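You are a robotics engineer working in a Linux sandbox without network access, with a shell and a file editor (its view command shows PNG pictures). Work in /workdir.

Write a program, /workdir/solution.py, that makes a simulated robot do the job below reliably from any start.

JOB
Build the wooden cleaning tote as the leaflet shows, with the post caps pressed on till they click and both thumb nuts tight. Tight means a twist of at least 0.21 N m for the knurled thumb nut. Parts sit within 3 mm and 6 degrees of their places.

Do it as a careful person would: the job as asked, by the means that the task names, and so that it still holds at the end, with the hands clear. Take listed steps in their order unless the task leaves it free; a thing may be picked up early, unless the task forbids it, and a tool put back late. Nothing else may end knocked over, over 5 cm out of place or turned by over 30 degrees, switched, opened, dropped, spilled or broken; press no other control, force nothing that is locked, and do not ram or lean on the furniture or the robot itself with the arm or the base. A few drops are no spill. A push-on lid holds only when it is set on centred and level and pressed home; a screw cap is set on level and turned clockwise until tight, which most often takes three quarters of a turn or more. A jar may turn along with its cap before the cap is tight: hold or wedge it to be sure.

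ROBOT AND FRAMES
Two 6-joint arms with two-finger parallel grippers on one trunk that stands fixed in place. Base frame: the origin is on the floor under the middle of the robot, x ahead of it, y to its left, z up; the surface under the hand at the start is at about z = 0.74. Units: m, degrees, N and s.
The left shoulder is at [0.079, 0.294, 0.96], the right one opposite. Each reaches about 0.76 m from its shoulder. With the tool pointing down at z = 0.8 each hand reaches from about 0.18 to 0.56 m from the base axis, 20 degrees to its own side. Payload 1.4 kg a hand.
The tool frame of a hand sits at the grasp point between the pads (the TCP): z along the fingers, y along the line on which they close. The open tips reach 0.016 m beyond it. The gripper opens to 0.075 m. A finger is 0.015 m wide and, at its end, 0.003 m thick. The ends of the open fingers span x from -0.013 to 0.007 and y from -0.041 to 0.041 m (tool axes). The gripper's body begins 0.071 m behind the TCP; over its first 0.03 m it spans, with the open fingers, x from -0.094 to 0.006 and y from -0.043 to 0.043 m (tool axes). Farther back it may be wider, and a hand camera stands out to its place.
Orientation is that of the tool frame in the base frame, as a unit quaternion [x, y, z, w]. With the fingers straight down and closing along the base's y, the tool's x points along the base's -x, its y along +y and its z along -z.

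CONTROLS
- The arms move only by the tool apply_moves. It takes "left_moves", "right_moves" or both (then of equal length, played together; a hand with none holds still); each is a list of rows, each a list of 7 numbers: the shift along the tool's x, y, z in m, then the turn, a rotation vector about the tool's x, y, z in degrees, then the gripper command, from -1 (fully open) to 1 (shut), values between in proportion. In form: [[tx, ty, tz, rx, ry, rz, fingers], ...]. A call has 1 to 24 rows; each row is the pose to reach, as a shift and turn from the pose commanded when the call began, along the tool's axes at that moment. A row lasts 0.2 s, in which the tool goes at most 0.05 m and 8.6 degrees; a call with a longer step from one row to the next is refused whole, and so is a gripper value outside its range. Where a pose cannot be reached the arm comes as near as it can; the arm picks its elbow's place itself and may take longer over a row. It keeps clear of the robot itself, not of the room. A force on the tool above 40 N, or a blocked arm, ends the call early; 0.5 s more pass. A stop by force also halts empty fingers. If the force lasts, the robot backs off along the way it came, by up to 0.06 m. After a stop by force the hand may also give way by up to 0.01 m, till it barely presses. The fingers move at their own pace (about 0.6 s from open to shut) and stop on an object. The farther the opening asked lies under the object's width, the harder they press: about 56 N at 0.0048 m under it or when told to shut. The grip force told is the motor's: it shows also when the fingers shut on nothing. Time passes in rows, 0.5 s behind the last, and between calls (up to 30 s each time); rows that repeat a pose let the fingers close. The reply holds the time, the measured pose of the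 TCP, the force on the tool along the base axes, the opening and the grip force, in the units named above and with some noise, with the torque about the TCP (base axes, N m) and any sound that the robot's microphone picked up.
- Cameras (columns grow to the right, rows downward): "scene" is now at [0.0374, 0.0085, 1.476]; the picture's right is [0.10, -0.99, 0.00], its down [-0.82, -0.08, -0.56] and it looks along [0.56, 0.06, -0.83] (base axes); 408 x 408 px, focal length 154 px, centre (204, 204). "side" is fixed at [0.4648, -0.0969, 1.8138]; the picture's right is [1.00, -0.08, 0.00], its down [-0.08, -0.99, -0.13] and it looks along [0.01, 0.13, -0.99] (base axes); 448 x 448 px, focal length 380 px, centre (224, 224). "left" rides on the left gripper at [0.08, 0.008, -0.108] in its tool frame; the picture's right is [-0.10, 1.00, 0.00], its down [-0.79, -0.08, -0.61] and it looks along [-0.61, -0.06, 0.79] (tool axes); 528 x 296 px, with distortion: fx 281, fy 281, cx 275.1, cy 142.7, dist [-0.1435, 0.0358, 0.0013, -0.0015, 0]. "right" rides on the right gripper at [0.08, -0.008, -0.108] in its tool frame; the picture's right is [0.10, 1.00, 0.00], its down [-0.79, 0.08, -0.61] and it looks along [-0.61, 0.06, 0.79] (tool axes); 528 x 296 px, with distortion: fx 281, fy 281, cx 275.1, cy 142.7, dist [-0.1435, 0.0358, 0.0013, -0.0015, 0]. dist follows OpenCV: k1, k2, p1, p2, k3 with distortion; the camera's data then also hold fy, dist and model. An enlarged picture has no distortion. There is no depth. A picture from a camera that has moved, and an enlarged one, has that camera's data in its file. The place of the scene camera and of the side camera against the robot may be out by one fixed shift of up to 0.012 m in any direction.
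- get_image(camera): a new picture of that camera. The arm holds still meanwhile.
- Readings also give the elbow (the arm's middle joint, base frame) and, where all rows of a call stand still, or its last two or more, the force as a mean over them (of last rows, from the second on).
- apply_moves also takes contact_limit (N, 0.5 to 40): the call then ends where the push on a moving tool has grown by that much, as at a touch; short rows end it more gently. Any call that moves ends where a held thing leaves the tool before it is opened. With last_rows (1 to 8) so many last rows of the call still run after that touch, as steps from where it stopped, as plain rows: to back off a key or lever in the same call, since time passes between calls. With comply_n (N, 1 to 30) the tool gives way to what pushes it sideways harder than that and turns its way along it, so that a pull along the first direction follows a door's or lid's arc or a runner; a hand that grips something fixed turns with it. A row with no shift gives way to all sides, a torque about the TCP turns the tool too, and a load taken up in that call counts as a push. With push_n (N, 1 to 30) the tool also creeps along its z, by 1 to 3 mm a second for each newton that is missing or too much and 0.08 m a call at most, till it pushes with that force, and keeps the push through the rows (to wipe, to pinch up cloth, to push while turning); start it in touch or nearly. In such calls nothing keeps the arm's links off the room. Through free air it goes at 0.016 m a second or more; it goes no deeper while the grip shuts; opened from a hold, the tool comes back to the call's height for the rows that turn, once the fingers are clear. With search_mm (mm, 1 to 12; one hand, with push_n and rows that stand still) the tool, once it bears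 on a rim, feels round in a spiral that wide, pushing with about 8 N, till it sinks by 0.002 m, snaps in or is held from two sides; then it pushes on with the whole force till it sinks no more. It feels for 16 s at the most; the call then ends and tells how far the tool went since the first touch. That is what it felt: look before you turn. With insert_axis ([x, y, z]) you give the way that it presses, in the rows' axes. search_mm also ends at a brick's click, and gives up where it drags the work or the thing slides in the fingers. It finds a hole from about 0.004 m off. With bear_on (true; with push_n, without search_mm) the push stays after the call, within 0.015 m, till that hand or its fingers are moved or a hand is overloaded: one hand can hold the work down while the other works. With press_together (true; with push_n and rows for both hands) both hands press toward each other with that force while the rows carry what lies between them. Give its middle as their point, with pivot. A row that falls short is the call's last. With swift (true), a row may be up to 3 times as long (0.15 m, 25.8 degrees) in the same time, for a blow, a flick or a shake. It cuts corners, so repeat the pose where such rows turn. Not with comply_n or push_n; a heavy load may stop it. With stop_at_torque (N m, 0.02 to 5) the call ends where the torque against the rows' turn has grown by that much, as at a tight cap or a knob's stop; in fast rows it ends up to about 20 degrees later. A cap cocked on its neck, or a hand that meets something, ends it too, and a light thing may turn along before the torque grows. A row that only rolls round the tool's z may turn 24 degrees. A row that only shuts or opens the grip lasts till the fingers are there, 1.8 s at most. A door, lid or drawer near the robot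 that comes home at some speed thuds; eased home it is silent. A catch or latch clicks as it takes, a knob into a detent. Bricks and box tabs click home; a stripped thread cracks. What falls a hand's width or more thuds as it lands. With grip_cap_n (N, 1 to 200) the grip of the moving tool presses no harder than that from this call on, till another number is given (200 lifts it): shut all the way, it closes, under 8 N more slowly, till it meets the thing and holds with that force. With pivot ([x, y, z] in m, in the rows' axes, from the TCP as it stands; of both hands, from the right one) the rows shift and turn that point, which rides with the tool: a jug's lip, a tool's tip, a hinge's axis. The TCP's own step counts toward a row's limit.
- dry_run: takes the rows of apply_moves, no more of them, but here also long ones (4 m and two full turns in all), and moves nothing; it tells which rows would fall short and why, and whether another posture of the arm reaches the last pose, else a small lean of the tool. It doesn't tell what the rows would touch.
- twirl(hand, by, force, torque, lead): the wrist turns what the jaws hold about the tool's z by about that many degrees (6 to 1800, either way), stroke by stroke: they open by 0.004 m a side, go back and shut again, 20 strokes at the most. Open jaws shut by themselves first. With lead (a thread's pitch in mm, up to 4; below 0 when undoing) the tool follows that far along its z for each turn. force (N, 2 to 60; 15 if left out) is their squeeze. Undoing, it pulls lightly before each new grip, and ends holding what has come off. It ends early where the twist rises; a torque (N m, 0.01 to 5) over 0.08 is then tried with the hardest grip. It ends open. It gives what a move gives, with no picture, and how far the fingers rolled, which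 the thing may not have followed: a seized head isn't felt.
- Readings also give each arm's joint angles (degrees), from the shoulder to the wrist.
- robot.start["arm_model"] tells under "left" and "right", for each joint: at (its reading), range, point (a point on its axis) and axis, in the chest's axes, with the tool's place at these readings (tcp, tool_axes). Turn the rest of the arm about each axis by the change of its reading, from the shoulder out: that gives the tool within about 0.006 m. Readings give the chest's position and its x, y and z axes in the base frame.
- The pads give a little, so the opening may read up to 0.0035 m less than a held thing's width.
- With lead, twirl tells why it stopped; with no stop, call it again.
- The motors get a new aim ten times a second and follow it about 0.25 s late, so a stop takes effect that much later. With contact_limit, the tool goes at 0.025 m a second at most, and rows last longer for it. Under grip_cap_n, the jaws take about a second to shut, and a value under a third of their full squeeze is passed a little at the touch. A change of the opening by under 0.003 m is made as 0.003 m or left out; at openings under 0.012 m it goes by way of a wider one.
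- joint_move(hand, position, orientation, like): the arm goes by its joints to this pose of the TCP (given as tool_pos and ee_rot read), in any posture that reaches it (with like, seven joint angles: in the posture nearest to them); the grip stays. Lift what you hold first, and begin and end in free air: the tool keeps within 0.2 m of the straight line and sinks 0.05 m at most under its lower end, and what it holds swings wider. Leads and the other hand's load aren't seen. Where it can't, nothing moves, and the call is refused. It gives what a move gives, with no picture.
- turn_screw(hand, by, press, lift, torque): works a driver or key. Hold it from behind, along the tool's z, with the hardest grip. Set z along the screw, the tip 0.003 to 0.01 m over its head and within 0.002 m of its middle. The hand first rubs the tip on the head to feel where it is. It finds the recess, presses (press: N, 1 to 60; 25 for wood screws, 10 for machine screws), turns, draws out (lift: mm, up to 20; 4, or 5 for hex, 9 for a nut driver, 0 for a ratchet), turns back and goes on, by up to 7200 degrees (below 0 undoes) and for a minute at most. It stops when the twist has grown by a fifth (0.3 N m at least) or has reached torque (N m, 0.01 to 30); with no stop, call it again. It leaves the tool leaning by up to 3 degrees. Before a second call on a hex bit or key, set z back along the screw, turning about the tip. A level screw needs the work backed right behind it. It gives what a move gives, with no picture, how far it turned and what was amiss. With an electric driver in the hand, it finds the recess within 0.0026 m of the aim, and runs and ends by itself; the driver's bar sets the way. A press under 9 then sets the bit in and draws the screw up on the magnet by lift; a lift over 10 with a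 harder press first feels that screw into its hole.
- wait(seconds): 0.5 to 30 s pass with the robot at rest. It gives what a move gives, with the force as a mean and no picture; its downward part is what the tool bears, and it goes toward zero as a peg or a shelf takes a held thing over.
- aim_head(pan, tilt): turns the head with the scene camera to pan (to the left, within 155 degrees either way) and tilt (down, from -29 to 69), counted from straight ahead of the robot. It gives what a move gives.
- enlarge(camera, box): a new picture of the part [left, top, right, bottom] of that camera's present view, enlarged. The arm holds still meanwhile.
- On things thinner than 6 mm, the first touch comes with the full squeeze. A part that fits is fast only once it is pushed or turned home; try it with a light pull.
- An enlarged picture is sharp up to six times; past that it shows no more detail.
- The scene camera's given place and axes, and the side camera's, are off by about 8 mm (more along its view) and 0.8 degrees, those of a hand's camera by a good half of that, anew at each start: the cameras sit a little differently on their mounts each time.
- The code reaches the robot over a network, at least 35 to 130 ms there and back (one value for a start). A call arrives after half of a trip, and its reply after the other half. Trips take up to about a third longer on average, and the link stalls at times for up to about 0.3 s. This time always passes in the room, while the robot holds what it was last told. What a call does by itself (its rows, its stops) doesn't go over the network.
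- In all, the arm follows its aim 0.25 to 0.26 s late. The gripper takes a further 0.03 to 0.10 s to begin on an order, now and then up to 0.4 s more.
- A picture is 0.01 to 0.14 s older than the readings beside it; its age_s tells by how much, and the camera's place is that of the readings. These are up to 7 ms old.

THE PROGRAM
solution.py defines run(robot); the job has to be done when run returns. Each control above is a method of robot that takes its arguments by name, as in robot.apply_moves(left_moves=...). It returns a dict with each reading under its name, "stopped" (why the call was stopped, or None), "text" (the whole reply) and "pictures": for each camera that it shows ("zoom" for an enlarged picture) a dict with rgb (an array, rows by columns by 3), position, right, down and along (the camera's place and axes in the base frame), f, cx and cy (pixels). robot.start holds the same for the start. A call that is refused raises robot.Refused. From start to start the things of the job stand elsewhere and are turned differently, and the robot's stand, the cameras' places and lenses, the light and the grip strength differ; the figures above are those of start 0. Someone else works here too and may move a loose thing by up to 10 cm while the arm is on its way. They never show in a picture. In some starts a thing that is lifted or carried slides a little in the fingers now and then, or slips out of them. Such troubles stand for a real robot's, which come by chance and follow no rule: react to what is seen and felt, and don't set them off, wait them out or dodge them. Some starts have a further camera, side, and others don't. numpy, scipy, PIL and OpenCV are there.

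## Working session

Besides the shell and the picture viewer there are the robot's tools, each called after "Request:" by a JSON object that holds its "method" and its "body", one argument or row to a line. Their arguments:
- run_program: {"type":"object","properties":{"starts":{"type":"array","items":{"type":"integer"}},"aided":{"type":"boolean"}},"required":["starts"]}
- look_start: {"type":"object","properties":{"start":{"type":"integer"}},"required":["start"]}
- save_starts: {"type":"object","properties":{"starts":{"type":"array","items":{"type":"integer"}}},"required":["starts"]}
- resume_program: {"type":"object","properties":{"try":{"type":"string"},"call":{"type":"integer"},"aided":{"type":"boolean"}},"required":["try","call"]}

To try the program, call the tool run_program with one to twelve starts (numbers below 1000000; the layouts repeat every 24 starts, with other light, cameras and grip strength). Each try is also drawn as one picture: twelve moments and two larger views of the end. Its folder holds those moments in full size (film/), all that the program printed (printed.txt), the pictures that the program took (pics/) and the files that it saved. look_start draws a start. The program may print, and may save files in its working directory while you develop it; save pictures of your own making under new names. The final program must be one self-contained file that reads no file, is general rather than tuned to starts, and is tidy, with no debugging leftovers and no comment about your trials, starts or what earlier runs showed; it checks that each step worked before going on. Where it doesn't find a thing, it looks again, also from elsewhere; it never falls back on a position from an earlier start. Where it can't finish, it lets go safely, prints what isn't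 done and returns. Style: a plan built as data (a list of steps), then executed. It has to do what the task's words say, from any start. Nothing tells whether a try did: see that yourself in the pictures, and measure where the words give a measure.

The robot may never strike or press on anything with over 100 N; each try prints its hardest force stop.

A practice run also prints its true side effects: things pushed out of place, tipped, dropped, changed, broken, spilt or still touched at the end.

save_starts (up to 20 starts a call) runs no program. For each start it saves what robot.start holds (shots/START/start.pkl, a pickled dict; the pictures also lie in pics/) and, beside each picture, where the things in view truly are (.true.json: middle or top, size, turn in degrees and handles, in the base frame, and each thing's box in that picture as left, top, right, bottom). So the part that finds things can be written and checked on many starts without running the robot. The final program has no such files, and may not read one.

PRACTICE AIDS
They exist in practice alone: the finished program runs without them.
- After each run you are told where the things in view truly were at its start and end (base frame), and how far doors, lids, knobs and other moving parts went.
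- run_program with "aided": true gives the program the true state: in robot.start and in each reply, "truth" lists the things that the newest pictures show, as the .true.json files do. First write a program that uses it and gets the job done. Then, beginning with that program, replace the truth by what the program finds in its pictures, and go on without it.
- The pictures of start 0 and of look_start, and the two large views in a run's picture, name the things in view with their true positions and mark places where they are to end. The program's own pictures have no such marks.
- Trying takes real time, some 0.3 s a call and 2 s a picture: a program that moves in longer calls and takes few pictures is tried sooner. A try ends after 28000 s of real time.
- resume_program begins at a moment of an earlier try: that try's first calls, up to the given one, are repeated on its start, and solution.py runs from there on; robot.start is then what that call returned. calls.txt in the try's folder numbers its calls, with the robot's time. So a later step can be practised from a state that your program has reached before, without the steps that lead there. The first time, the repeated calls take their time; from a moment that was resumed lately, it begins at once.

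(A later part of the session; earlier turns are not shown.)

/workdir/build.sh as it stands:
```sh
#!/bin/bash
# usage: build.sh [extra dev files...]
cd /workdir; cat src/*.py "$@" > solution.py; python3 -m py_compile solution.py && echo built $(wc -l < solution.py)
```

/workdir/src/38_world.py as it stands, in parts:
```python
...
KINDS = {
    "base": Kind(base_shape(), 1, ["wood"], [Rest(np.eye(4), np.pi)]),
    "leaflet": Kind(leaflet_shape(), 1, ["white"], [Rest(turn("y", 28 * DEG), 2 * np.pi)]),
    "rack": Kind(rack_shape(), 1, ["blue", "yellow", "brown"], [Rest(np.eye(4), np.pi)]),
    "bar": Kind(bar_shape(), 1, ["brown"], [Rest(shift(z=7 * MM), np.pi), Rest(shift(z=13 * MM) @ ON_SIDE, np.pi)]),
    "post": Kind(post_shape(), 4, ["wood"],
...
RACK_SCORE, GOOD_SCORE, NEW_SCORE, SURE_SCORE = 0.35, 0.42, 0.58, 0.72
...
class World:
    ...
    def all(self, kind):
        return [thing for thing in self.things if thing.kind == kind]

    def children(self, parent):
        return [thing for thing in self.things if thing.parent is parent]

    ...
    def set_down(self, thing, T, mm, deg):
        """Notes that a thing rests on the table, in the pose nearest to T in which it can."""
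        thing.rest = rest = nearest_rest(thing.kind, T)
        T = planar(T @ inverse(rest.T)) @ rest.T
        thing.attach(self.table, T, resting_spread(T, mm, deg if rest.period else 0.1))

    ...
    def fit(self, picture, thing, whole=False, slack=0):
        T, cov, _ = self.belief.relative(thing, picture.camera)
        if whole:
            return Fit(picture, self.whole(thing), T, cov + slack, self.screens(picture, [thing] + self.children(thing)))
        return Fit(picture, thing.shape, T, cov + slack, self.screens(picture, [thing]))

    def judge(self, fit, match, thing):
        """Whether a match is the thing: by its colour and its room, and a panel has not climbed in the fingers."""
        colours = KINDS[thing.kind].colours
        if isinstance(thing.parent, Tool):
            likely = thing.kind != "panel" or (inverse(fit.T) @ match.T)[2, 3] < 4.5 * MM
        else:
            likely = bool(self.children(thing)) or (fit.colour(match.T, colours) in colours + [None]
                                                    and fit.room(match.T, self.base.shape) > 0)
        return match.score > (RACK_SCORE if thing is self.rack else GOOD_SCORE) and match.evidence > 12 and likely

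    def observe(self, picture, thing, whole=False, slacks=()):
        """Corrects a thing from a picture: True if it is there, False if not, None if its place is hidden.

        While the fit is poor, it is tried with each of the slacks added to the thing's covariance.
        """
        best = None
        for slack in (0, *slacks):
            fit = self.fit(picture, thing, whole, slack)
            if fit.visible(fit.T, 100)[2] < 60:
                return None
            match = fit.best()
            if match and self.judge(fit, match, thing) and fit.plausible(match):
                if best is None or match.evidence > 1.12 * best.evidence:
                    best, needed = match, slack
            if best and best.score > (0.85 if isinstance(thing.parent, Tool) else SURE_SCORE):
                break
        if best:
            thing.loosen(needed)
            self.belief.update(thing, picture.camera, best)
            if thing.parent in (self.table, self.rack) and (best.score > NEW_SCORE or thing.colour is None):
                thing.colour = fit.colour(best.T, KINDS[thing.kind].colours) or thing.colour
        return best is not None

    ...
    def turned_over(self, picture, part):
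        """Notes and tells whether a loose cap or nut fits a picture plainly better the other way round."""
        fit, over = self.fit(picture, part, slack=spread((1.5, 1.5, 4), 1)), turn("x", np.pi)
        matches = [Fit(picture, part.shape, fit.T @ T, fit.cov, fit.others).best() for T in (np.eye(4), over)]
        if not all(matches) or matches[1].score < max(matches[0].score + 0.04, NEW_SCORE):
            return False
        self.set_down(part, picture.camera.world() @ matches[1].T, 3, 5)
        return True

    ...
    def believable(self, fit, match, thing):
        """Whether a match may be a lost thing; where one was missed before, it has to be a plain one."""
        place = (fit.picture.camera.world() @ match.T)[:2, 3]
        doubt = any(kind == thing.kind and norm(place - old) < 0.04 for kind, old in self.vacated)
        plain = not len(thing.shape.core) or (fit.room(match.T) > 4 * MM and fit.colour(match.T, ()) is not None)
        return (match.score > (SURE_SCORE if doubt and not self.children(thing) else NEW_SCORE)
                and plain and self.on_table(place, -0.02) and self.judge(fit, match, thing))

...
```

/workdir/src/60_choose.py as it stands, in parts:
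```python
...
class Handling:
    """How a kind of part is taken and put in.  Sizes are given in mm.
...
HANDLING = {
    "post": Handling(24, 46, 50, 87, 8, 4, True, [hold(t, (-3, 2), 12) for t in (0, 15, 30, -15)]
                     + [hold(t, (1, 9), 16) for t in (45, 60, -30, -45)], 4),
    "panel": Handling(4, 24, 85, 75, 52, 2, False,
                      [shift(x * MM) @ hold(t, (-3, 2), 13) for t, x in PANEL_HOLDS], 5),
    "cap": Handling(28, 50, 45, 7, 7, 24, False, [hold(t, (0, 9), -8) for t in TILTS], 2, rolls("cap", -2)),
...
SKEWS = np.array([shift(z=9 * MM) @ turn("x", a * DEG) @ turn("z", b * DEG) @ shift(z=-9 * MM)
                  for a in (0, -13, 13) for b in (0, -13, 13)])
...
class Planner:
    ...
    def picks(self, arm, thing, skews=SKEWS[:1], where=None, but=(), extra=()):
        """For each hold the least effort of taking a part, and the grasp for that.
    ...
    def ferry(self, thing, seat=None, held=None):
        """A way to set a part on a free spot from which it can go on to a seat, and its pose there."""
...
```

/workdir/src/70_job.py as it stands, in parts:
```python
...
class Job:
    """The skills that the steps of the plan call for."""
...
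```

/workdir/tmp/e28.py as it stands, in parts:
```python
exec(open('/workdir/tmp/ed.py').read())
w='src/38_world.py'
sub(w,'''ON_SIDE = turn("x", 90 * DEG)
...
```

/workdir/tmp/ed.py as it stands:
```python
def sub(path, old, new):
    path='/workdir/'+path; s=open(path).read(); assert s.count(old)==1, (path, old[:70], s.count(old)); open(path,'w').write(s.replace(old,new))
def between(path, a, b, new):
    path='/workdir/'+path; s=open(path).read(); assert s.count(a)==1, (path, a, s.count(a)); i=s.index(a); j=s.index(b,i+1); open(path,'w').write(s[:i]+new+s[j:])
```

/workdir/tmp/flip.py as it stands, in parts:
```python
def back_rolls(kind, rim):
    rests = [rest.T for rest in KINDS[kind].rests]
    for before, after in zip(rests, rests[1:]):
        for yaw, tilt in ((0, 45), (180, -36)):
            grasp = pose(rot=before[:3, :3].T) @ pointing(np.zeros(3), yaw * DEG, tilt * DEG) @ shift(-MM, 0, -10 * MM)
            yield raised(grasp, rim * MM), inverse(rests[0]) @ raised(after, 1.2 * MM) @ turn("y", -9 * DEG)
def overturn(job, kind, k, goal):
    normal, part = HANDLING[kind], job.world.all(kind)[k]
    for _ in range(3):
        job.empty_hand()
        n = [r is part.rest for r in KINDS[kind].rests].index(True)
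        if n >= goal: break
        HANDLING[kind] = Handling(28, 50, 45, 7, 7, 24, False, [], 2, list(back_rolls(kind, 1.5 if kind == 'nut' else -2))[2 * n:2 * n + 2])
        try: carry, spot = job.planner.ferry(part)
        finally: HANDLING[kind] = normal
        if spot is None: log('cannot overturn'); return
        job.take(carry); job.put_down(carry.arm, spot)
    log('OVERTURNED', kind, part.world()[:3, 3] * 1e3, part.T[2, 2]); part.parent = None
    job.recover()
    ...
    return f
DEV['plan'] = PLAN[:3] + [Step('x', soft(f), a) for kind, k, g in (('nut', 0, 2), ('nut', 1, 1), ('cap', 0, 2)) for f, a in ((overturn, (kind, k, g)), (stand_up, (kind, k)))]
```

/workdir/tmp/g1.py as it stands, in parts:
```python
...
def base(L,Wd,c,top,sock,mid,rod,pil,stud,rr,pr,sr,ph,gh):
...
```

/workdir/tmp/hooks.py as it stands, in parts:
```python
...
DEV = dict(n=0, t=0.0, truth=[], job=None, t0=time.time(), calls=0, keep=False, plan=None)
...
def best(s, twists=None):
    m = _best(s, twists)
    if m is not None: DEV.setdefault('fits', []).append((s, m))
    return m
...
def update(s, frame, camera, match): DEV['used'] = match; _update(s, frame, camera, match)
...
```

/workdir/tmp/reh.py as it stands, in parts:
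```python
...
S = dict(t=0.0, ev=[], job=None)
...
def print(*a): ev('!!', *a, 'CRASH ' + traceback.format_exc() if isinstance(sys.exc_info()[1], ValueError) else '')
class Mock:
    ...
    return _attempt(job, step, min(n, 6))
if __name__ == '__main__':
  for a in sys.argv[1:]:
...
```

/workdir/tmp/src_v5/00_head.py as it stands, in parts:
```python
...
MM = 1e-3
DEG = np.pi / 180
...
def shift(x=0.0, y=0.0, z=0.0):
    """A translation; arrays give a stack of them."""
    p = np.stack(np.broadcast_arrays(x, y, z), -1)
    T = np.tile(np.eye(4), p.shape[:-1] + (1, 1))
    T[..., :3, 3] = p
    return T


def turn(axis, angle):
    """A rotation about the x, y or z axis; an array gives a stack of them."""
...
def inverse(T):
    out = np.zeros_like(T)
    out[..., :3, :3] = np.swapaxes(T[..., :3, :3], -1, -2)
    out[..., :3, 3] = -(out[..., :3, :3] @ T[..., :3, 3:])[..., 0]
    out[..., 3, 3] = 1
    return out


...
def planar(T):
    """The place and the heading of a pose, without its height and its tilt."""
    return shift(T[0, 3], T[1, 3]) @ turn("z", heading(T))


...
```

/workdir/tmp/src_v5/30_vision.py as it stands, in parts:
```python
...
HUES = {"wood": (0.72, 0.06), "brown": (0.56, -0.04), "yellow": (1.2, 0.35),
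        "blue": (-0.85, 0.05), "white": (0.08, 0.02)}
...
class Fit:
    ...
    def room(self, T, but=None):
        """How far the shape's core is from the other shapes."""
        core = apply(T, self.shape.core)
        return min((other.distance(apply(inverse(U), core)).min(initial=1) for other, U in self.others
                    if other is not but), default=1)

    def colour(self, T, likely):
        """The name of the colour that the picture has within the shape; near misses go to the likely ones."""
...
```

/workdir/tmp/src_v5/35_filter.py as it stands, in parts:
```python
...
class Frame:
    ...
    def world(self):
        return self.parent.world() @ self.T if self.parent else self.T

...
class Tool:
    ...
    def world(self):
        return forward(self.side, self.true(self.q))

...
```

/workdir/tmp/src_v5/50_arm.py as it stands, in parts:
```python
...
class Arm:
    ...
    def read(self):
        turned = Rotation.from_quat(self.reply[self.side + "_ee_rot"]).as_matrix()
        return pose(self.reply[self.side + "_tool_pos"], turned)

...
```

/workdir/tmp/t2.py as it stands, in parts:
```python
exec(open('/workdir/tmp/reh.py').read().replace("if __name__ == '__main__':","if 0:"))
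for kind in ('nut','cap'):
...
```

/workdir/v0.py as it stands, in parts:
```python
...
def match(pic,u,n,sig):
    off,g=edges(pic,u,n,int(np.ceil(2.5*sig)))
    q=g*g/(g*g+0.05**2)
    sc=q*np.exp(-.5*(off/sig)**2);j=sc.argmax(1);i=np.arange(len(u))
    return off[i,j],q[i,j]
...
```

Request:
{"method": "run_program", "body": {
  "starts": [2,5,14,20]
}}

```text
start 2: the program ran to its end; ended at 318 s after 200 calls; force stops 0; side effects: none; picture: runs/028_start2/film.png
truly, at the start (base frame, m): tote base middle [0.399, -0.01, 0.834], turned 89.0 degrees; grooved post middle [0.323, -0.423, 0.78], turned -146.0 degrees; grooved post middle [0.384, -0.198, 0.78], turned 112.0 degrees; grooved post middle [0.253, -0.213, 0.78], turned 57.0 degrees; grooved post middle [0.354, -0.252, 0.78], turned 90.0 degrees; tote panel middle [0.33, 0.225, 0.783], turned -90.0 degrees; tote panel middle [0.398, 0.225, 0.783], turned -90.0 degrees; tote panel middle [0.432, 0.225, 0.783], turned -90.0 degrees; tote panel middle [0.534, 0.224, 0.783], turned -90.0 degrees; tote panel middle [0.364, 0.225, 0.783], turned -90.0 degrees; tote panel middle [0.5, 0.225, 0.783], turned -90.0 degrees; tote panel middle [0.466, 0.225, 0.783], turned -90.0 degrees; handle bar middle [0.626, -0.034, 0.747], turned -83.0 degrees; post cap middle [0.546, -0.406, 0.751], turned 32.0 degrees; post cap middle [0.252, -0.323, 0.751], turned 106.0 degrees; post cap middle [0.555, -0.295, 0.751], turned -140.0 degrees
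truly, at the end (base frame, m): tote base middle [0.399, -0.01, 0.834], turned 89.0 degrees; grooved post middle [0.323, -0.423, 0.78], turned -146.0 degrees; grooved post middle [0.384, -0.198, 0.78], turned 112.0 degrees; grooved post middle [0.253, -0.213, 0.78], turned 57.0 degrees; grooved post middle [0.354, -0.252, 0.78], turned 90.0 degrees; tote panel middle [0.33, 0.225, 0.783], turned -90.0 degrees; tote panel middle [0.398, 0.225, 0.783], turned -90.0 degrees; tote panel middle [0.432, 0.225, 0.783], turned -90.0 degrees; tote panel middle [0.534, 0.224, 0.783], turned -90.0 degrees; tote panel middle [0.364, 0.225, 0.783], turned -90.0 degrees; tote panel middle [0.5, 0.225, 0.783], turned -90.0 degrees; tote panel middle [0.466, 0.225, 0.783], turned -90.0 degrees; handle bar middle [0.626, -0.034, 0.747], turned -83.0 degrees; post cap middle [0.546, -0.406, 0.751], turned 32.0 degrees; post cap middle [0.252, -0.323, 0.751], turned 106.0 degrees; post cap middle [0.555, -0.295, 0.751], turned -140.0 degrees

start 5: the program ran to its end; ended at 379 s after 240 calls; force stops 0; side effects: none; picture: runs/028_start5/film.png
truly, at the start (base frame, m): tote base middle [0.426, 0.154, 0.834], turned -89.0 degrees; grooved post middle [0.375, -0.326, 0.78], turned -78.0 degrees; grooved post middle [0.376, -0.096, 0.78], turned 69.0 degrees; grooved post middle [0.487, -0.244, 0.78], turned -103.0 degrees; grooved post middle [0.226, 0.013, 0.78], turned 45.0 degrees; tote panel middle [0.285, 0.366, 0.783], turned -92.0 degrees; tote panel middle [0.353, 0.363, 0.783], turned -92.0 degrees; tote panel middle [0.387, 0.362, 0.783], turned -92.0 degrees; tote panel middle [0.489, 0.357, 0.783], turned -92.0 degrees; tote panel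 middle [0.319, 0.365, 0.783], turned -92.0 degrees; tote panel middle [0.455, 0.359, 0.783], turned -92.0 degrees; tote panel middle [0.421, 0.36, 0.783], turned -92.0 degrees; handle bar middle [0.252, 0.146, 0.747], turned -1.0 degrees; post cap middle [0.495, -0.368, 0.751], turned -49.0 degrees; post cap middle [0.378, -0.425, 0.751], turned -33.0 degrees; post cap middle [0.472, -0.056, 0.751], turned 149.0 degrees
truly, at the end (base frame, m): tote base middle [0.426, 0.154, 0.834], turned -89.0 degrees; grooved post middle [0.375, -0.326, 0.78], turned -78.0 degrees; grooved post middle [0.376, -0.096, 0.78], turned 69.0 degrees; grooved post middle [0.487, -0.244, 0.78], turned -103.0 degrees; grooved post middle [0.226, 0.013, 0.78], turned 45.0 degrees; tote panel middle [0.285, 0.366, 0.783], turned -92.0 degrees; tote panel middle [0.353, 0.363, 0.783], turned -92.0 degrees; tote panel middle [0.387, 0.362, 0.783], turned -92.0 degrees; tote panel middle [0.489, 0.357, 0.783], turned -92.0 degrees; tote panel middle [0.319, 0.365, 0.783], turned -92.0 degrees; tote panel middle [0.455, 0.359, 0.783], turned -92.0 degrees; tote panel middle [0.421, 0.36, 0.783], turned -92.0 degrees; handle bar middle [0.252, 0.146, 0.747], turned -1.0 degrees; post cap middle [0.495, -0.368, 0.751], turned -49.0 degrees; post cap middle [0.378, -0.425, 0.751], turned -33.0 degrees; post cap middle [0.472, -0.056, 0.751], turned 149.0 degrees

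start 14: the program ran to its end; ended at 306 s after 178 calls; force stops 0; side effects: none; picture: runs/028_start14/film.png
truly, at the start (base frame, m): tote base middle [0.485, 0.099, 0.834], turned -93.0 degrees; grooved post middle [0.418, -0.233, 0.78], turned -162.0 degrees; grooved post middle [0.408, -0.083, 0.78], turned 146.0 degrees; grooved post middle [0.419, -0.144, 0.78], turned -102.0 degrees; grooved post middle [0.493, -0.23, 0.78], turned -80.0 degrees; tote panel middle [0.388, 0.337, 0.783], turned -75.0 degrees; tote panel middle [0.454, 0.355, 0.783], turned -75.0 degrees; tote panel middle [0.487, 0.363, 0.783], turned -75.0 degrees; tote panel middle [0.585, 0.39, 0.783], turned -75.0 degrees; tote panel middle [0.421, 0.346, 0.783], turned -75.0 degrees; tote panel middle [0.552, 0.381, 0.783], turned -75.0 degrees; tote panel middle [0.52, 0.372, 0.783], turned -75.0 degrees; handle bar middle [0.289, 0.025, 0.747], turned 140.0 degrees; post cap middle [0.545, -0.127, 0.751], turned -96.0 degrees; post cap middle [0.486, -0.071, 0.751], turned 68.0 degrees; post cap middle [0.257, -0.093, 0.751], turned 4.0 degrees
truly, at the end (base frame, m): tote base middle [0.485, 0.099, 0.834], turned -93.0 degrees; grooved post middle [0.418, -0.233, 0.78], turned -162.0 degrees; grooved post middle [0.408, -0.083, 0.78], turned 146.0 degrees; grooved post middle [0.419, -0.144, 0.78], turned -102.0 degrees; grooved post middle [0.493, -0.23, 0.78], turned -80.0 degrees; tote panel middle [0.388, 0.337, 0.783], turned -75.0 degrees; tote panel middle [0.454, 0.355, 0.783], turned -75.0 degrees; tote panel middle [0.487, 0.363, 0.783], turned -75.0 degrees; tote panel middle [0.585, 0.39, 0.783], turned -75.0 degrees; tote panel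 middle [0.421, 0.346, 0.783], turned -75.0 degrees; tote panel middle [0.552, 0.381, 0.783], turned -75.0 degrees; tote panel middle [0.52, 0.372, 0.783], turned -75.0 degrees; handle bar middle [0.289, 0.025, 0.747], turned 140.0 degrees; post cap middle [0.545, -0.127, 0.751], turned -96.0 degrees; post cap middle [0.486, -0.071, 0.751], turned 68.0 degrees; post cap middle [0.305, -0.11, 0.751], turned -41.0 degrees

start 20: the program ran to its end; ended at 336 s after 215 calls; force stops 0; side effects: none; picture: runs/028_start20/film.png
truly, at the start (base frame, m): tote base middle [0.442, 0.118, 0.834], turned -164.0 degrees; grooved post middle [0.263, -0.426, 0.78], turned -44.0 degrees; grooved post middle [0.456, -0.238, 0.78], turned 51.0 degrees; grooved post middle [0.234, -0.204, 0.78], turned 45.0 degrees; grooved post middle [0.462, -0.395, 0.78], turned 137.0 degrees; tote panel middle [0.366, 0.3, 0.783], turned -63.0 degrees; tote panel middle [0.427, 0.331, 0.783], turned -63.0 degrees; tote panel middle [0.457, 0.346, 0.783], turned -63.0 degrees; tote panel middle [0.549, 0.392, 0.783], turned -63.0 degrees; tote panel middle [0.397, 0.315, 0.783], turned -63.0 degrees; tote panel middle [0.518, 0.376, 0.783], turned -63.0 degrees; tote panel middle [0.488, 0.361, 0.783], turned -63.0 degrees; handle bar middle [0.367, -0.099, 0.747], turned 34.0 degrees; post cap middle [0.213, -0.059, 0.751], turned 2.0 degrees; post cap middle [0.47, -0.08, 0.751], turned 175.0 degrees; post cap middle [0.307, -0.352, 0.751], turned 6.0 degrees
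truly, at the end (base frame, m): tote base middle [0.442, 0.118, 0.834], turned -164.0 degrees; grooved post middle [0.263, -0.426, 0.78], turned -44.0 degrees; grooved post middle [0.456, -0.238, 0.78], turned 51.0 degrees; grooved post middle [0.234, -0.204, 0.78], turned 45.0 degrees; grooved post middle [0.462, -0.395, 0.78], turned 137.0 degrees; tote panel middle [0.366, 0.3, 0.783], turned -63.0 degrees; tote panel middle [0.427, 0.331, 0.783], turned -63.0 degrees; tote panel middle [0.457, 0.346, 0.783], turned -63.0 degrees; tote panel middle [0.549, 0.392, 0.783], turned -63.0 degrees; tote panel middle [0.397, 0.315, 0.783], turned -63.0 degrees; tote panel middle [0.518, 0.376, 0.783], turned -63.0 degrees; tote panel middle [0.488, 0.361, 0.783], turned -63.0 degrees; handle bar middle [0.367, -0.099, 0.747], turned 34.0 degrees; post cap middle [0.291, -0.134, 0.751], turned 17.0 degrees; post cap middle [0.47, -0.08, 0.751], turned 175.0 degrees; post cap middle [0.307, -0.352, 0.751], turned 6.0 degrees
```

```bash
cd /workdir && for s in 2 5 14 20; do echo == $s; grep "OVER\|UPRIGHT\|PRINT\|CRASH\|cannot\|find.*True\|REPLY\|False s" runs/028_start$s/out.txt | awk -F'[][]' '{split($2,a," "); if (a[1]>=46) print}' | cut -c1-120 | sed 's/  */ /g'; done
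```

```text
== 2
[ 52 115] OVER nut up 1 False ['s0.69 e254', 's0.47 e128']
[ 66 136] cannot overturn
[ 70 145] OVER nut up 0 False ['s0.82 e304', 's0.57 e218']
[ 83 164] see#50 nut False s0.82 e204 su7 tier0/3 wood d [-0.7 0.6 3.7 -0.4 -0.2 -0.3] 
[ 83 164] PRINT stand_up: the nut did not stay where it was set down 
[ 93 171] find nut up 1 True [ 414. -457.9 749.3] (0.2)
[ 96 181] OVER nut up 1 False ['s0.76 e297', 's0.51 e184']
[ 113 198] OVER nut up 1 False ['s0.76 e290', 's0.52 e191']
[ 113 198] UPRIGHT nut
[ 116 206] OVER nut up 1 False ['s0.78 e216', 's0.49 e138']
[ 133 228] OVERTURNED nut [ 511.4 -212.4 756.1] -0.0019148824448178001
[ 143 237] find nut up 0 True [ 508.9 -213. 756.1] (0.6)
[ 147 248] OVER nut up -0 False ['s0.75 e261', 's0.52 e179']
[ 165 272] OVER nut up 1 False ['s0.79 e214', 's0.49 e129']
[ 165 272] UPRIGHT nut
[ 169 282] OVER cap up 1 True ['s0.88 e348', 's0.96 e200']
[ 169 282] PRINT overturn: the cap lies the other way round 
[ 169 282] OVERTURNED cap [ 409.8 -354.7 753. ] -1.0
[ 179 290] find cap up 1 True [ 409.5 -354.6 753. ] (0.3)
[ 182 299] OVER cap up 1 False ['s0.73 e295', 's0.56 e139']
[ 200 317] OVER cap up 1 False ['s0.75 e314', 's0.58 e153']
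[ 200 317] UPRIGHT cap
[ 200 317] PRINT The tote is built. 
== 5
[ 50 104] OVER nut up 1 False ['s0.77 e296', 's0.52 e168']
[ 66 125] cannot overturn
[ 70 135] OVER nut up 0 False ['s0.79 e287', 's0.57 e222']
[ 88 159] see#51 nut False s0.89 e116 su2 tier0/3 wood d [ 0. 0.1 0.2 0. -0.1 -0.2] 
[ 88 159] PRINT stand_up: something has been moved 
[ 98 166] find nut up 1 True [ 315. -359.8 745.6] (0.3)
[ 101 174] OVER nut up 1 False ['s0.79 e308', 's0.52 e194']
[ 118 192] OVER nut up 1 False ['s0.76 e293', 's0.51 e182']
[ 118 192] UPRIGHT nut
[ 121 201] see#90 nut False s0.89 e108 su12 tier0/3 white d [-2.4 -1.1 2.4 -0.4 0.2 0.3] 
[ 121 201] PRINT overturn: something has been moved 
[ 132 212] find nut up 1 True [ 306.8 -158.9 746. ] (0.3)
[ 136 223] OVER nut up 1 False ['s0.83 e314', 's0.55 e207']
[ 153 245] OVERTURNED nut [ 312.2 -161.1 752.5] -0.00149039606833007
[ 184 306] find nut up 0 True [ 314.4 -163. 752.6] (0.5)
[ 189 315] OVER nut up -0 False ['s0.79 e287', 's0.55 e206']
[ 207 336] OVER nut up 1 False ['s0.79 e217', 's0.52 e155']
[ 207 336] UPRIGHT nut
[ 210 342] OVER cap up 1 True ['s0.83 e314', 's0.96 e202']
[ 210 342] PRINT overturn: the cap lies the other way round 
[ 210 342] OVERTURNED cap [ 320.3 -277.2 749.5] -1.0
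[ 220 350] find cap up 1 True [ 320. -277.4 749.7] (0.3)
[ 224 363] OVER cap up 1 False ['s0.76 e321', 's0.58 e154']
[ 240 378] OVER cap up 1 False ['s0.75 e314', 's0.57 e142']
[ 240 378] UPRIGHT cap
[ 240 378] PRINT The tote is built. 
== 14
[ 51 109] OVER nut up 1 False ['s0.82 e234', 's0.50 e143']
[ 66 131] cannot overturn
[ 69 135] OVER nut up 0 False ['s0.80 e295', 's0.56 e209']
[ 88 158] OVER nut up 1 False ['s0.79 e221', 's0.49 e137']
[ 88 158] UPRIGHT nut
[ 93 176] OVER nut up 1 False ['s0.81 e319', 's0.53 e171']
[ 110 202] OVERTURNED nut [ 328.2 -184.6 754.1] 0.0021853371134059607
[ 121 212] find nut up 0 True [ 330.7 -183.6 754. ] (0.6)
[ 125 228] OVER nut up -0 False ['s0.82 e313', 's0.56 e217']
[ 143 250] OVER nut up 1 False ['s0.67 e162', 's0.45 e107']
[ 143 250] UPRIGHT nut
[ 148 265] OVER cap up 1 True ['s0.85 e392', 's0.99 e275']
[ 148 265] PRINT overturn: the cap lies the other way round 
[ 148 265] OVERTURNED cap [259.8 -94.5 751.9] -1.0
[ 158 274] find cap up 1 True [259.6 -95. 751.7] (0.3)
[ 162 288] OVER cap up 1 False ['s0.64 e240', 's0.52 e122']
[ 178 305] OVER cap up 1 False ['s0.64 e239', 's0.58 e152']
[ 178 305] UPRIGHT cap
[ 178 305] PRINT The tote is built. 
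== 20
[ 52 110] OVER nut up 1 False ['s0.81 e307', 's0.55 e213']
[ 72 136] cannot overturn
[ 75 138] OVER nut up -0 False ['s0.78 e284', 's0.56 e215']
[ 91 158] OVER nut up 1 False ['s0.83 e307', 's0.57 e228']
[ 91 158] UPRIGHT nut
[ 94 163] OVER nut up 1 False ['s0.84 e325', 's0.57 e230']
[ 108 186] OVERTURNED nut [ 348.8 -207.6 755.4] -0.0021092924646465643
[ 118 194] find nut up 1 True [ 339.6 -209.1 749.9] (0.3)
[ 120 204] see#85 nut False s0.36 e17 su6 tier0/3 yellow d [ 0.3 4.4 1.6 0.7 -0.1 0.2] 
[ 120 204] PRINT stand_up: something has been moved 
[ 130 213] find nut up 0 True [ 341.6 -209.5 755.5] (0.8)
[ 133 223] OVER nut up -0 False ['s0.81 e301', 's0.57 e222']
[ 148 246] see#120 nut False s0.78 e257 su28 tier0/3 white d [ 0.1 2. 6.1 1. -0.8 0.3] 
[ 148 246] PRINT stand_up: the nut did not stay where it was set down 
[ 159 258] find nut up 1 True [ 328.9 -207.9 747.5] (0.2)
[ 162 267] OVER nut up 1 False ['s0.76 e295', 's0.53 e203']
[ 180 288] OVER nut up 1 False ['s0.75 e291', 's0.51 e186']
[ 180 288] UPRIGHT nut
[ 183 294] OVER cap up 1 True ['s0.83 e333', 's0.96 e271']
[ 183 294] PRINT overturn: the cap lies the other way round 
[ 183 294] OVERTURNED cap [212.2 -59. 751.7] -1.0
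[ 193 304] find cap up 1 True [211.9 -58.2 751.7] (0.3)
[ 196 314] OVER cap up 1 False ['s0.70 e295', 's0.67 e176']
[ 215 335] OVER cap up 1 False ['s0.76 e339', 's0.74 e212']
[ 215 335] UPRIGHT cap
[ 215 335] PRINT The tote is built. 
```

```bash
cd /workdir && python3 - <<'E'
exec(open('/workdir/tmp/ed.py').read())
w='src/38_world.py'
sub(w,'''        if not all(matches) or matches[1].score < max(matches[0].score + 0.04, NEW_SCORE):
''','''        if not all(matches) or matches[1].score < NEW_SCORE or matches[1].evidence < 1.08 * matches[0].evidence:
''')
between(w,'    def judge(','    def observe(','''    def judge(self, fit, match, thing):
        """Whether a match is the thing: it has room and, but for a glare, its colour; a held panel has not climbed."""
        colours = KINDS[thing.kind].colours
        if isinstance(thing.parent, Tool):
            likely = thing.kind != "panel" or (inverse(fit.T) @ match.T)[2, 3] < 4.5 * MM
        else:
            coloured = match.score > SURE_SCORE or fit.colour(match.T, colours) in colours + [None]
            likely = bool(self.children(thing)) or (coloured and fit.room(match.T, self.base.shape) > 0)
        return match.score > (RACK_SCORE if thing is self.rack else GOOD_SCORE) and match.evidence > 12 and likely

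''')
sub(w,'''            if thing.parent in (self.table, self.rack) and (best.score > NEW_SCORE or thing.colour is None):
                thing.colour = fit.colour(best.T, KINDS[thing.kind].colours) or thing.colour
''','''            loose_panel = thing.kind == "panel" and thing.parent in (self.table, self.rack)
            if loose_panel and (best.score > NEW_SCORE or thing.colour is None):
                thing.colour = fit.colour(best.T, KINDS["panel"].colours) or thing.colour
''')
sub(w,'''        plain = not len(thing.shape.core) or (fit.room(match.T) > 4 * MM and fit.colour(match.T, ()) is not None)
''','''        colours = HUES if self.children(thing) else KINDS[thing.kind].colours
        plain = not len(thing.shape.core) or (fit.room(match.T) > 4 * MM and fit.colour(match.T, colours) in colours)
''')
f='tmp/flip.py'
sub(f,"list(back_rolls(kind, 1.5 if kind == 'nut' else -2))[2 * n:2 * n + 2])","list(back_rolls(kind, .5 if kind == 'nut' else -2)))")
sub(f,"(('nut', 0, 2), ('nut', 1, 1), ('cap', 0, 2))","(('nut', 0, 2), ('nut', 1, 2), ('cap', 0, 2), ('cap', 1, 1))")
E
cat > tmp/t3.py <<'E'
exec(open('/workdir/tmp/reh.py').read().replace("if __name__ == '__main__':","if 0:"))
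log=ev; DEV={}
exec(open('/workdir/tmp/flip.py').read())
Job.recover=lambda s: None
S.update(which=(14,0),t=0.); job=Job(Mock())
overturn(job,'nut',0,2); overturn(job,'cap',0,2)
E
OMP_NUM_THREADS=1 python3 tmp/t3.py -v
```

```text
[  28]    put_down [310. 190.] up 0.16 left (0.6)
[  28]    ferry cost 22.1 pick tilt 54 (0.7)
[  43]    put_down [310. 190.] up 0.16 left (0.1)
[  43]    ferry cost 23.6 pick tilt 54 (0.9)
[  59]    put_down [310. 190.] up 0.16 left (0.1)
[  59] OVERTURNED nut [310.3 192.2 754. ] 6.123233995736766e-17
[  90]    put_down [310. -85.] up 0.16 right (0.4)
[  90]    ferry cost 21.2 pick tilt 54 (0.7)
[ 105]    put_down [310. -85.] up 0.16 right (0.0)
[ 105]    ferry cost 22.7 pick tilt 54 (0.7)
[ 121]    put_down [310. -85.] up 0.16 right (0.0)
[ 121] OVERTURNED cap [309.5 -87.4 754. ] 6.123233995736766e-17
```

```bash
cd /workdir && cat > tmp/t3.py <<'E'
exec(open('/workdir/tmp/reh.py').read().replace("if __name__ == '__main__':","if 0:"))
log=ev; DEV={}
exec(open('/workdir/tmp/flip.py').read())
Job.recover=lambda s: None
S.update(which=(14,0),t=0.); job=Job(Mock()); W=job.world
n=W.all('nut')[0]
for t in W.things:
    if t.kind in HANDLING and t is not n and t.kind!='panel': t.parent=None
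for yaw in range(0,360,60):
    W.set_down(n,shift(.4,-.3)@turn('z',yaw*DEG)@KINDS['nut'].rests[1].T,1,1)
    HANDLING['nut']=Handling(28, 50, 45, 7, 7, 24, False, [], 2, list(back_rolls('nut',.5))[2:])
    builtins.print(job.planner.picks(job.arms[1],n,SKEWS)[0], job.planner.ferry(n)[0].cost)
E
OMP_NUM_THREADS=1 python3 tmp/t3.py
```

```text
[20.7  inf] 33.10426158053417
[20.4 17.8] 29.780820041619318
[ inf 17.8] 29.780820041619318
[inf inf] inf
[ inf 17.8] 29.780820041619318
[20.4 17.9] 29.912505664557685
```

```bash
cd /workdir && python3 - <<'E'
exec(open('/workdir/tmp/ed.py').read())
f='tmp/flip.py'
between(f,"        HANDLING[kind] = Handling(28","        if spot is None: log","""        H = [Handling(28, 50, 45, 7, 7, 24, False, [], 2, list(back_rolls(kind, .5 if kind == 'nut' else -2))[2 * m:2 * m + 2]) for m in (0, 1)]
        def going_on(thing, spot, later):
            if n: return 0
            HANDLING[kind] = H[1]; rest = KINDS[kind].rests[1]
            c = min(job.planner.picks(arm, thing, where=job.world.table.world() @ planar(spot @ inverse(rest.T)) @ rest.T)[0].min() for arm in job.arms)
            HANDLING[kind] = H[0]; return min(c, 40) - 17
        HANDLING[kind] = H[n]; job.planner.going_on = going_on
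        try: carry, spot = job.planner.ferry(part)
        finally: HANDLING[kind] = normal; del job.planner.going_on
""")
E
cat > tmp/t3.py <<'E'
exec(open('/workdir/tmp/reh.py').read().replace("if __name__ == '__main__':","if 0:"))
log=ev; DEV={}
exec(open('/workdir/tmp/flip.py').read())
Job.recover=lambda s: None
S.update(which=(14,0),t=0.); job=Job(Mock())
overturn(job,'nut',0,2); overturn(job,'cap',0,2)
E
OMP_NUM_THREADS=1 python3 tmp/t3.py -v;  ./build.sh tmp/hooks.py tmp/flip.py
```

```text
[  28]    put_down [310. 190.] up 0.16 left (0.4)
[  28]    ferry cost 18.4 pick tilt 36 (0.1)
[  50]    put_down [310. 190.] up -0.99 left (0.5)
[  50] OVERTURNED nut [310.3 191.2 747.5] -1.0
[  78]    put_down [ 310. -235.] up 0.16 right (0.3)
[  78]    ferry cost 17.8 pick tilt 36 (0.1)
[  99]    put_down [ 310. -235.] up -0.99 right (0.4)
[  99] OVERTURNED cap [ 308.7 -233.8  751. ] -1.0
built 2744
```

Request:
{"method": "run_program", "body": {
  "starts": [2,5,14,20]
}}

```text
start 2: the program ran to its end; ended at 574 s after 380 calls; force stops 0; side effects: none; picture: runs/029_start2/film.png
truly, at the start (base frame, m): tote base middle [0.399, -0.01, 0.834], turned 89.0 degrees; grooved post middle [0.323, -0.423, 0.78], turned -146.0 degrees; grooved post middle [0.384, -0.198, 0.78], turned 112.0 degrees; grooved post middle [0.253, -0.213, 0.78], turned 57.0 degrees; grooved post middle [0.354, -0.252, 0.78], turned 90.0 degrees; tote panel middle [0.33, 0.225, 0.783], turned -90.0 degrees; tote panel middle [0.398, 0.225, 0.783], turned -90.0 degrees; tote panel middle [0.432, 0.225, 0.783], turned -90.0 degrees; tote panel middle [0.534, 0.224, 0.783], turned -90.0 degrees; tote panel middle [0.364, 0.225, 0.783], turned -90.0 degrees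; tote panel middle [0.5, 0.225, 0.783], turned -90.0 degrees; tote panel middle [0.466, 0.225, 0.783], turned -90.0 degrees; handle bar middle [0.626, -0.034, 0.747], turned -83.0 degrees; post cap middle [0.546, -0.406, 0.751], turned 32.0 degrees; post cap middle [0.252, -0.323, 0.751], turned 106.0 degrees; post cap middle [0.555, -0.295, 0.751], turned -140.0 degrees
truly, at the end (base frame, m): tote base middle [0.399, -0.01, 0.834], turned 89.0 degrees; grooved post middle [0.323, -0.423, 0.78], turned -146.0 degrees; grooved post middle [0.384, -0.198, 0.78], turned 112.0 degrees; grooved post middle [0.253, -0.213, 0.78], turned 57.0 degrees; grooved post middle [0.354, -0.252, 0.78], turned 90.0 degrees; tote panel middle [0.33, 0.225, 0.783], turned -90.0 degrees; tote panel middle [0.398, 0.225, 0.783], turned -90.0 degrees; tote panel middle [0.432, 0.225, 0.783], turned -90.0 degrees; tote panel middle [0.534, 0.224, 0.783], turned -90.0 degrees; tote panel middle [0.364, 0.225, 0.783], turned -90.0 degrees; tote panel middle [0.5, 0.225, 0.783], turned -90.0 degrees; tote panel middle [0.466, 0.225, 0.783], turned -90.0 degrees; handle bar middle [0.626, -0.034, 0.747], turned -83.0 degrees; post cap middle [0.546, -0.406, 0.751], turned 32.0 degrees; post cap middle [0.47, -0.211, 0.751], turned 71.0 degrees; post cap middle [0.555, -0.295, 0.751], turned -140.0 degrees

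start 5: the program ran to its end; ended at 714 s after 437 calls; force stops 0; side effects: none; picture: runs/029_start5/film.png
truly, at the start (base frame, m): tote base middle [0.426, 0.154, 0.834], turned -89.0 degrees; grooved post middle [0.375, -0.326, 0.78], turned -78.0 degrees; grooved post middle [0.376, -0.096, 0.78], turned 69.0 degrees; grooved post middle [0.487, -0.244, 0.78], turned -103.0 degrees; grooved post middle [0.226, 0.013, 0.78], turned 45.0 degrees; tote panel middle [0.285, 0.366, 0.783], turned -92.0 degrees; tote panel middle [0.353, 0.363, 0.783], turned -92.0 degrees; tote panel middle [0.387, 0.362, 0.783], turned -92.0 degrees; tote panel middle [0.489, 0.357, 0.783], turned -92.0 degrees; tote panel middle [0.319, 0.365, 0.783], turned -92.0 degrees; tote panel middle [0.455, 0.359, 0.783], turned -92.0 degrees; tote panel middle [0.421, 0.36, 0.783], turned -92.0 degrees; handle bar middle [0.252, 0.146, 0.747], turned -1.0 degrees; post cap middle [0.495, -0.368, 0.751], turned -49.0 degrees; post cap middle [0.378, -0.425, 0.751], turned -33.0 degrees; post cap middle [0.472, -0.056, 0.751], turned 149.0 degrees
truly, at the end (base frame, m): tote base middle [0.426, 0.154, 0.834], turned -89.0 degrees; grooved post middle [0.375, -0.326, 0.78], turned -78.0 degrees; grooved post middle [0.378, -0.097, 0.78], turned 78.0 degrees; grooved post middle [0.487, -0.244, 0.78], turned -103.0 degrees; grooved post middle [0.224, 0.014, 0.78], turned 49.0 degrees; tote panel middle [0.285, 0.366, 0.783], turned -92.0 degrees; tote panel middle [0.353, 0.363, 0.783], turned -92.0 degrees; tote panel middle [0.387, 0.362, 0.783], turned -92.0 degrees; tote panel middle [0.489, 0.357, 0.783], turned -92.0 degrees; tote panel middle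 [0.319, 0.365, 0.783], turned -92.0 degrees; tote panel middle [0.455, 0.359, 0.783], turned -92.0 degrees; tote panel middle [0.421, 0.36, 0.783], turned -92.0 degrees; handle bar middle [0.252, 0.146, 0.747], turned -1.0 degrees; post cap middle [0.495, -0.368, 0.751], turned -49.0 degrees; post cap middle [0.378, -0.425, 0.751], turned -33.0 degrees; post cap middle [0.309, -0.234, 0.751], turned -95.0 degrees

start 14: the program ran to its end; ended at 737 s after 447 calls; force stops 0; side effects: none; picture: runs/029_start14/film.png
truly, at the start (base frame, m): tote base middle [0.485, 0.099, 0.834], turned -93.0 degrees; grooved post middle [0.418, -0.233, 0.78], turned -162.0 degrees; grooved post middle [0.408, -0.083, 0.78], turned 146.0 degrees; grooved post middle [0.419, -0.144, 0.78], turned -102.0 degrees; grooved post middle [0.493, -0.23, 0.78], turned -80.0 degrees; tote panel middle [0.388, 0.337, 0.783], turned -75.0 degrees; tote panel middle [0.454, 0.355, 0.783], turned -75.0 degrees; tote panel middle [0.487, 0.363, 0.783], turned -75.0 degrees; tote panel middle [0.585, 0.39, 0.783], turned -75.0 degrees; tote panel middle [0.421, 0.346, 0.783], turned -75.0 degrees; tote panel middle [0.552, 0.381, 0.783], turned -75.0 degrees; tote panel middle [0.52, 0.372, 0.783], turned -75.0 degrees; handle bar middle [0.289, 0.025, 0.747], turned 140.0 degrees; post cap middle [0.545, -0.127, 0.751], turned -96.0 degrees; post cap middle [0.486, -0.071, 0.751], turned 68.0 degrees; post cap middle [0.257, -0.093, 0.751], turned 4.0 degrees
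truly, at the end (base frame, m): tote base middle [0.485, 0.099, 0.834], turned -93.0 degrees; grooved post middle [0.418, -0.233, 0.78], turned -162.0 degrees; grooved post middle [0.408, -0.083, 0.78], turned 146.0 degrees; grooved post middle [0.419, -0.144, 0.78], turned -102.0 degrees; grooved post middle [0.493, -0.23, 0.78], turned -80.0 degrees; tote panel middle [0.388, 0.337, 0.783], turned -75.0 degrees; tote panel middle [0.454, 0.355, 0.783], turned -75.0 degrees; tote panel middle [0.487, 0.363, 0.783], turned -75.0 degrees; tote panel middle [0.585, 0.39, 0.783], turned -75.0 degrees; tote panel middle [0.421, 0.346, 0.783], turned -75.0 degrees; tote panel middle [0.552, 0.381, 0.783], turned -75.0 degrees; tote panel middle [0.52, 0.372, 0.783], turned -75.0 degrees; handle bar middle [0.285, 0.019, 0.747], turned 168.0 degrees; post cap middle [0.328, -0.182, 0.751], turned -109.0 degrees; post cap middle [0.486, -0.071, 0.751], turned 68.0 degrees; post cap middle [0.291, 0.368, 0.751], turned -169.0 degrees

start 20: the program ran to its end; ended at 722 s after 455 calls; force stops 0; side effects: none; picture: runs/029_start20/film.png
truly, at the start (base frame, m): tote base middle [0.442, 0.118, 0.834], turned -164.0 degrees; grooved post middle [0.263, -0.426, 0.78], turned -44.0 degrees; grooved post middle [0.456, -0.238, 0.78], turned 51.0 degrees; grooved post middle [0.234, -0.204, 0.78], turned 45.0 degrees; grooved post middle [0.462, -0.395, 0.78], turned 137.0 degrees; tote panel middle [0.366, 0.3, 0.783], turned -63.0 degrees; tote panel middle [0.427, 0.331, 0.783], turned -63.0 degrees; tote panel middle [0.457, 0.346, 0.783], turned -63.0 degrees; tote panel middle [0.549, 0.392, 0.783], turned -63.0 degrees; tote panel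 middle [0.397, 0.315, 0.783], turned -63.0 degrees; tote panel middle [0.518, 0.376, 0.783], turned -63.0 degrees; tote panel middle [0.488, 0.361, 0.783], turned -63.0 degrees; handle bar middle [0.367, -0.099, 0.747], turned 34.0 degrees; post cap middle [0.213, -0.059, 0.751], turned 2.0 degrees; post cap middle [0.47, -0.08, 0.751], turned 175.0 degrees; post cap middle [0.307, -0.352, 0.751], turned 6.0 degrees
truly, at the end (base frame, m): tote base middle [0.442, 0.118, 0.834], turned -164.0 degrees; grooved post middle [0.263, -0.426, 0.78], turned -44.0 degrees; grooved post middle [0.456, -0.238, 0.78], turned 51.0 degrees; grooved post middle [0.234, -0.204, 0.78], turned 45.0 degrees; grooved post middle [0.462, -0.395, 0.78], turned 137.0 degrees; tote panel middle [0.366, 0.3, 0.783], turned -63.0 degrees; tote panel middle [0.427, 0.331, 0.783], turned -63.0 degrees; tote panel middle [0.457, 0.346, 0.783], turned -63.0 degrees; tote panel middle [0.549, 0.392, 0.783], turned -63.0 degrees; tote panel middle [0.397, 0.315, 0.783], turned -63.0 degrees; tote panel middle [0.518, 0.376, 0.783], turned -63.0 degrees; tote panel middle [0.488, 0.361, 0.783], turned -63.0 degrees; handle bar middle [0.367, -0.099, 0.747], turned 34.0 degrees; post cap middle [0.315, 0.41, 0.751], turned -109.0 degrees; post cap middle [0.366, -0.257, 0.751], turned 22.0 degrees; post cap middle [0.307, -0.352, 0.751], turned 6.0 degrees
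```

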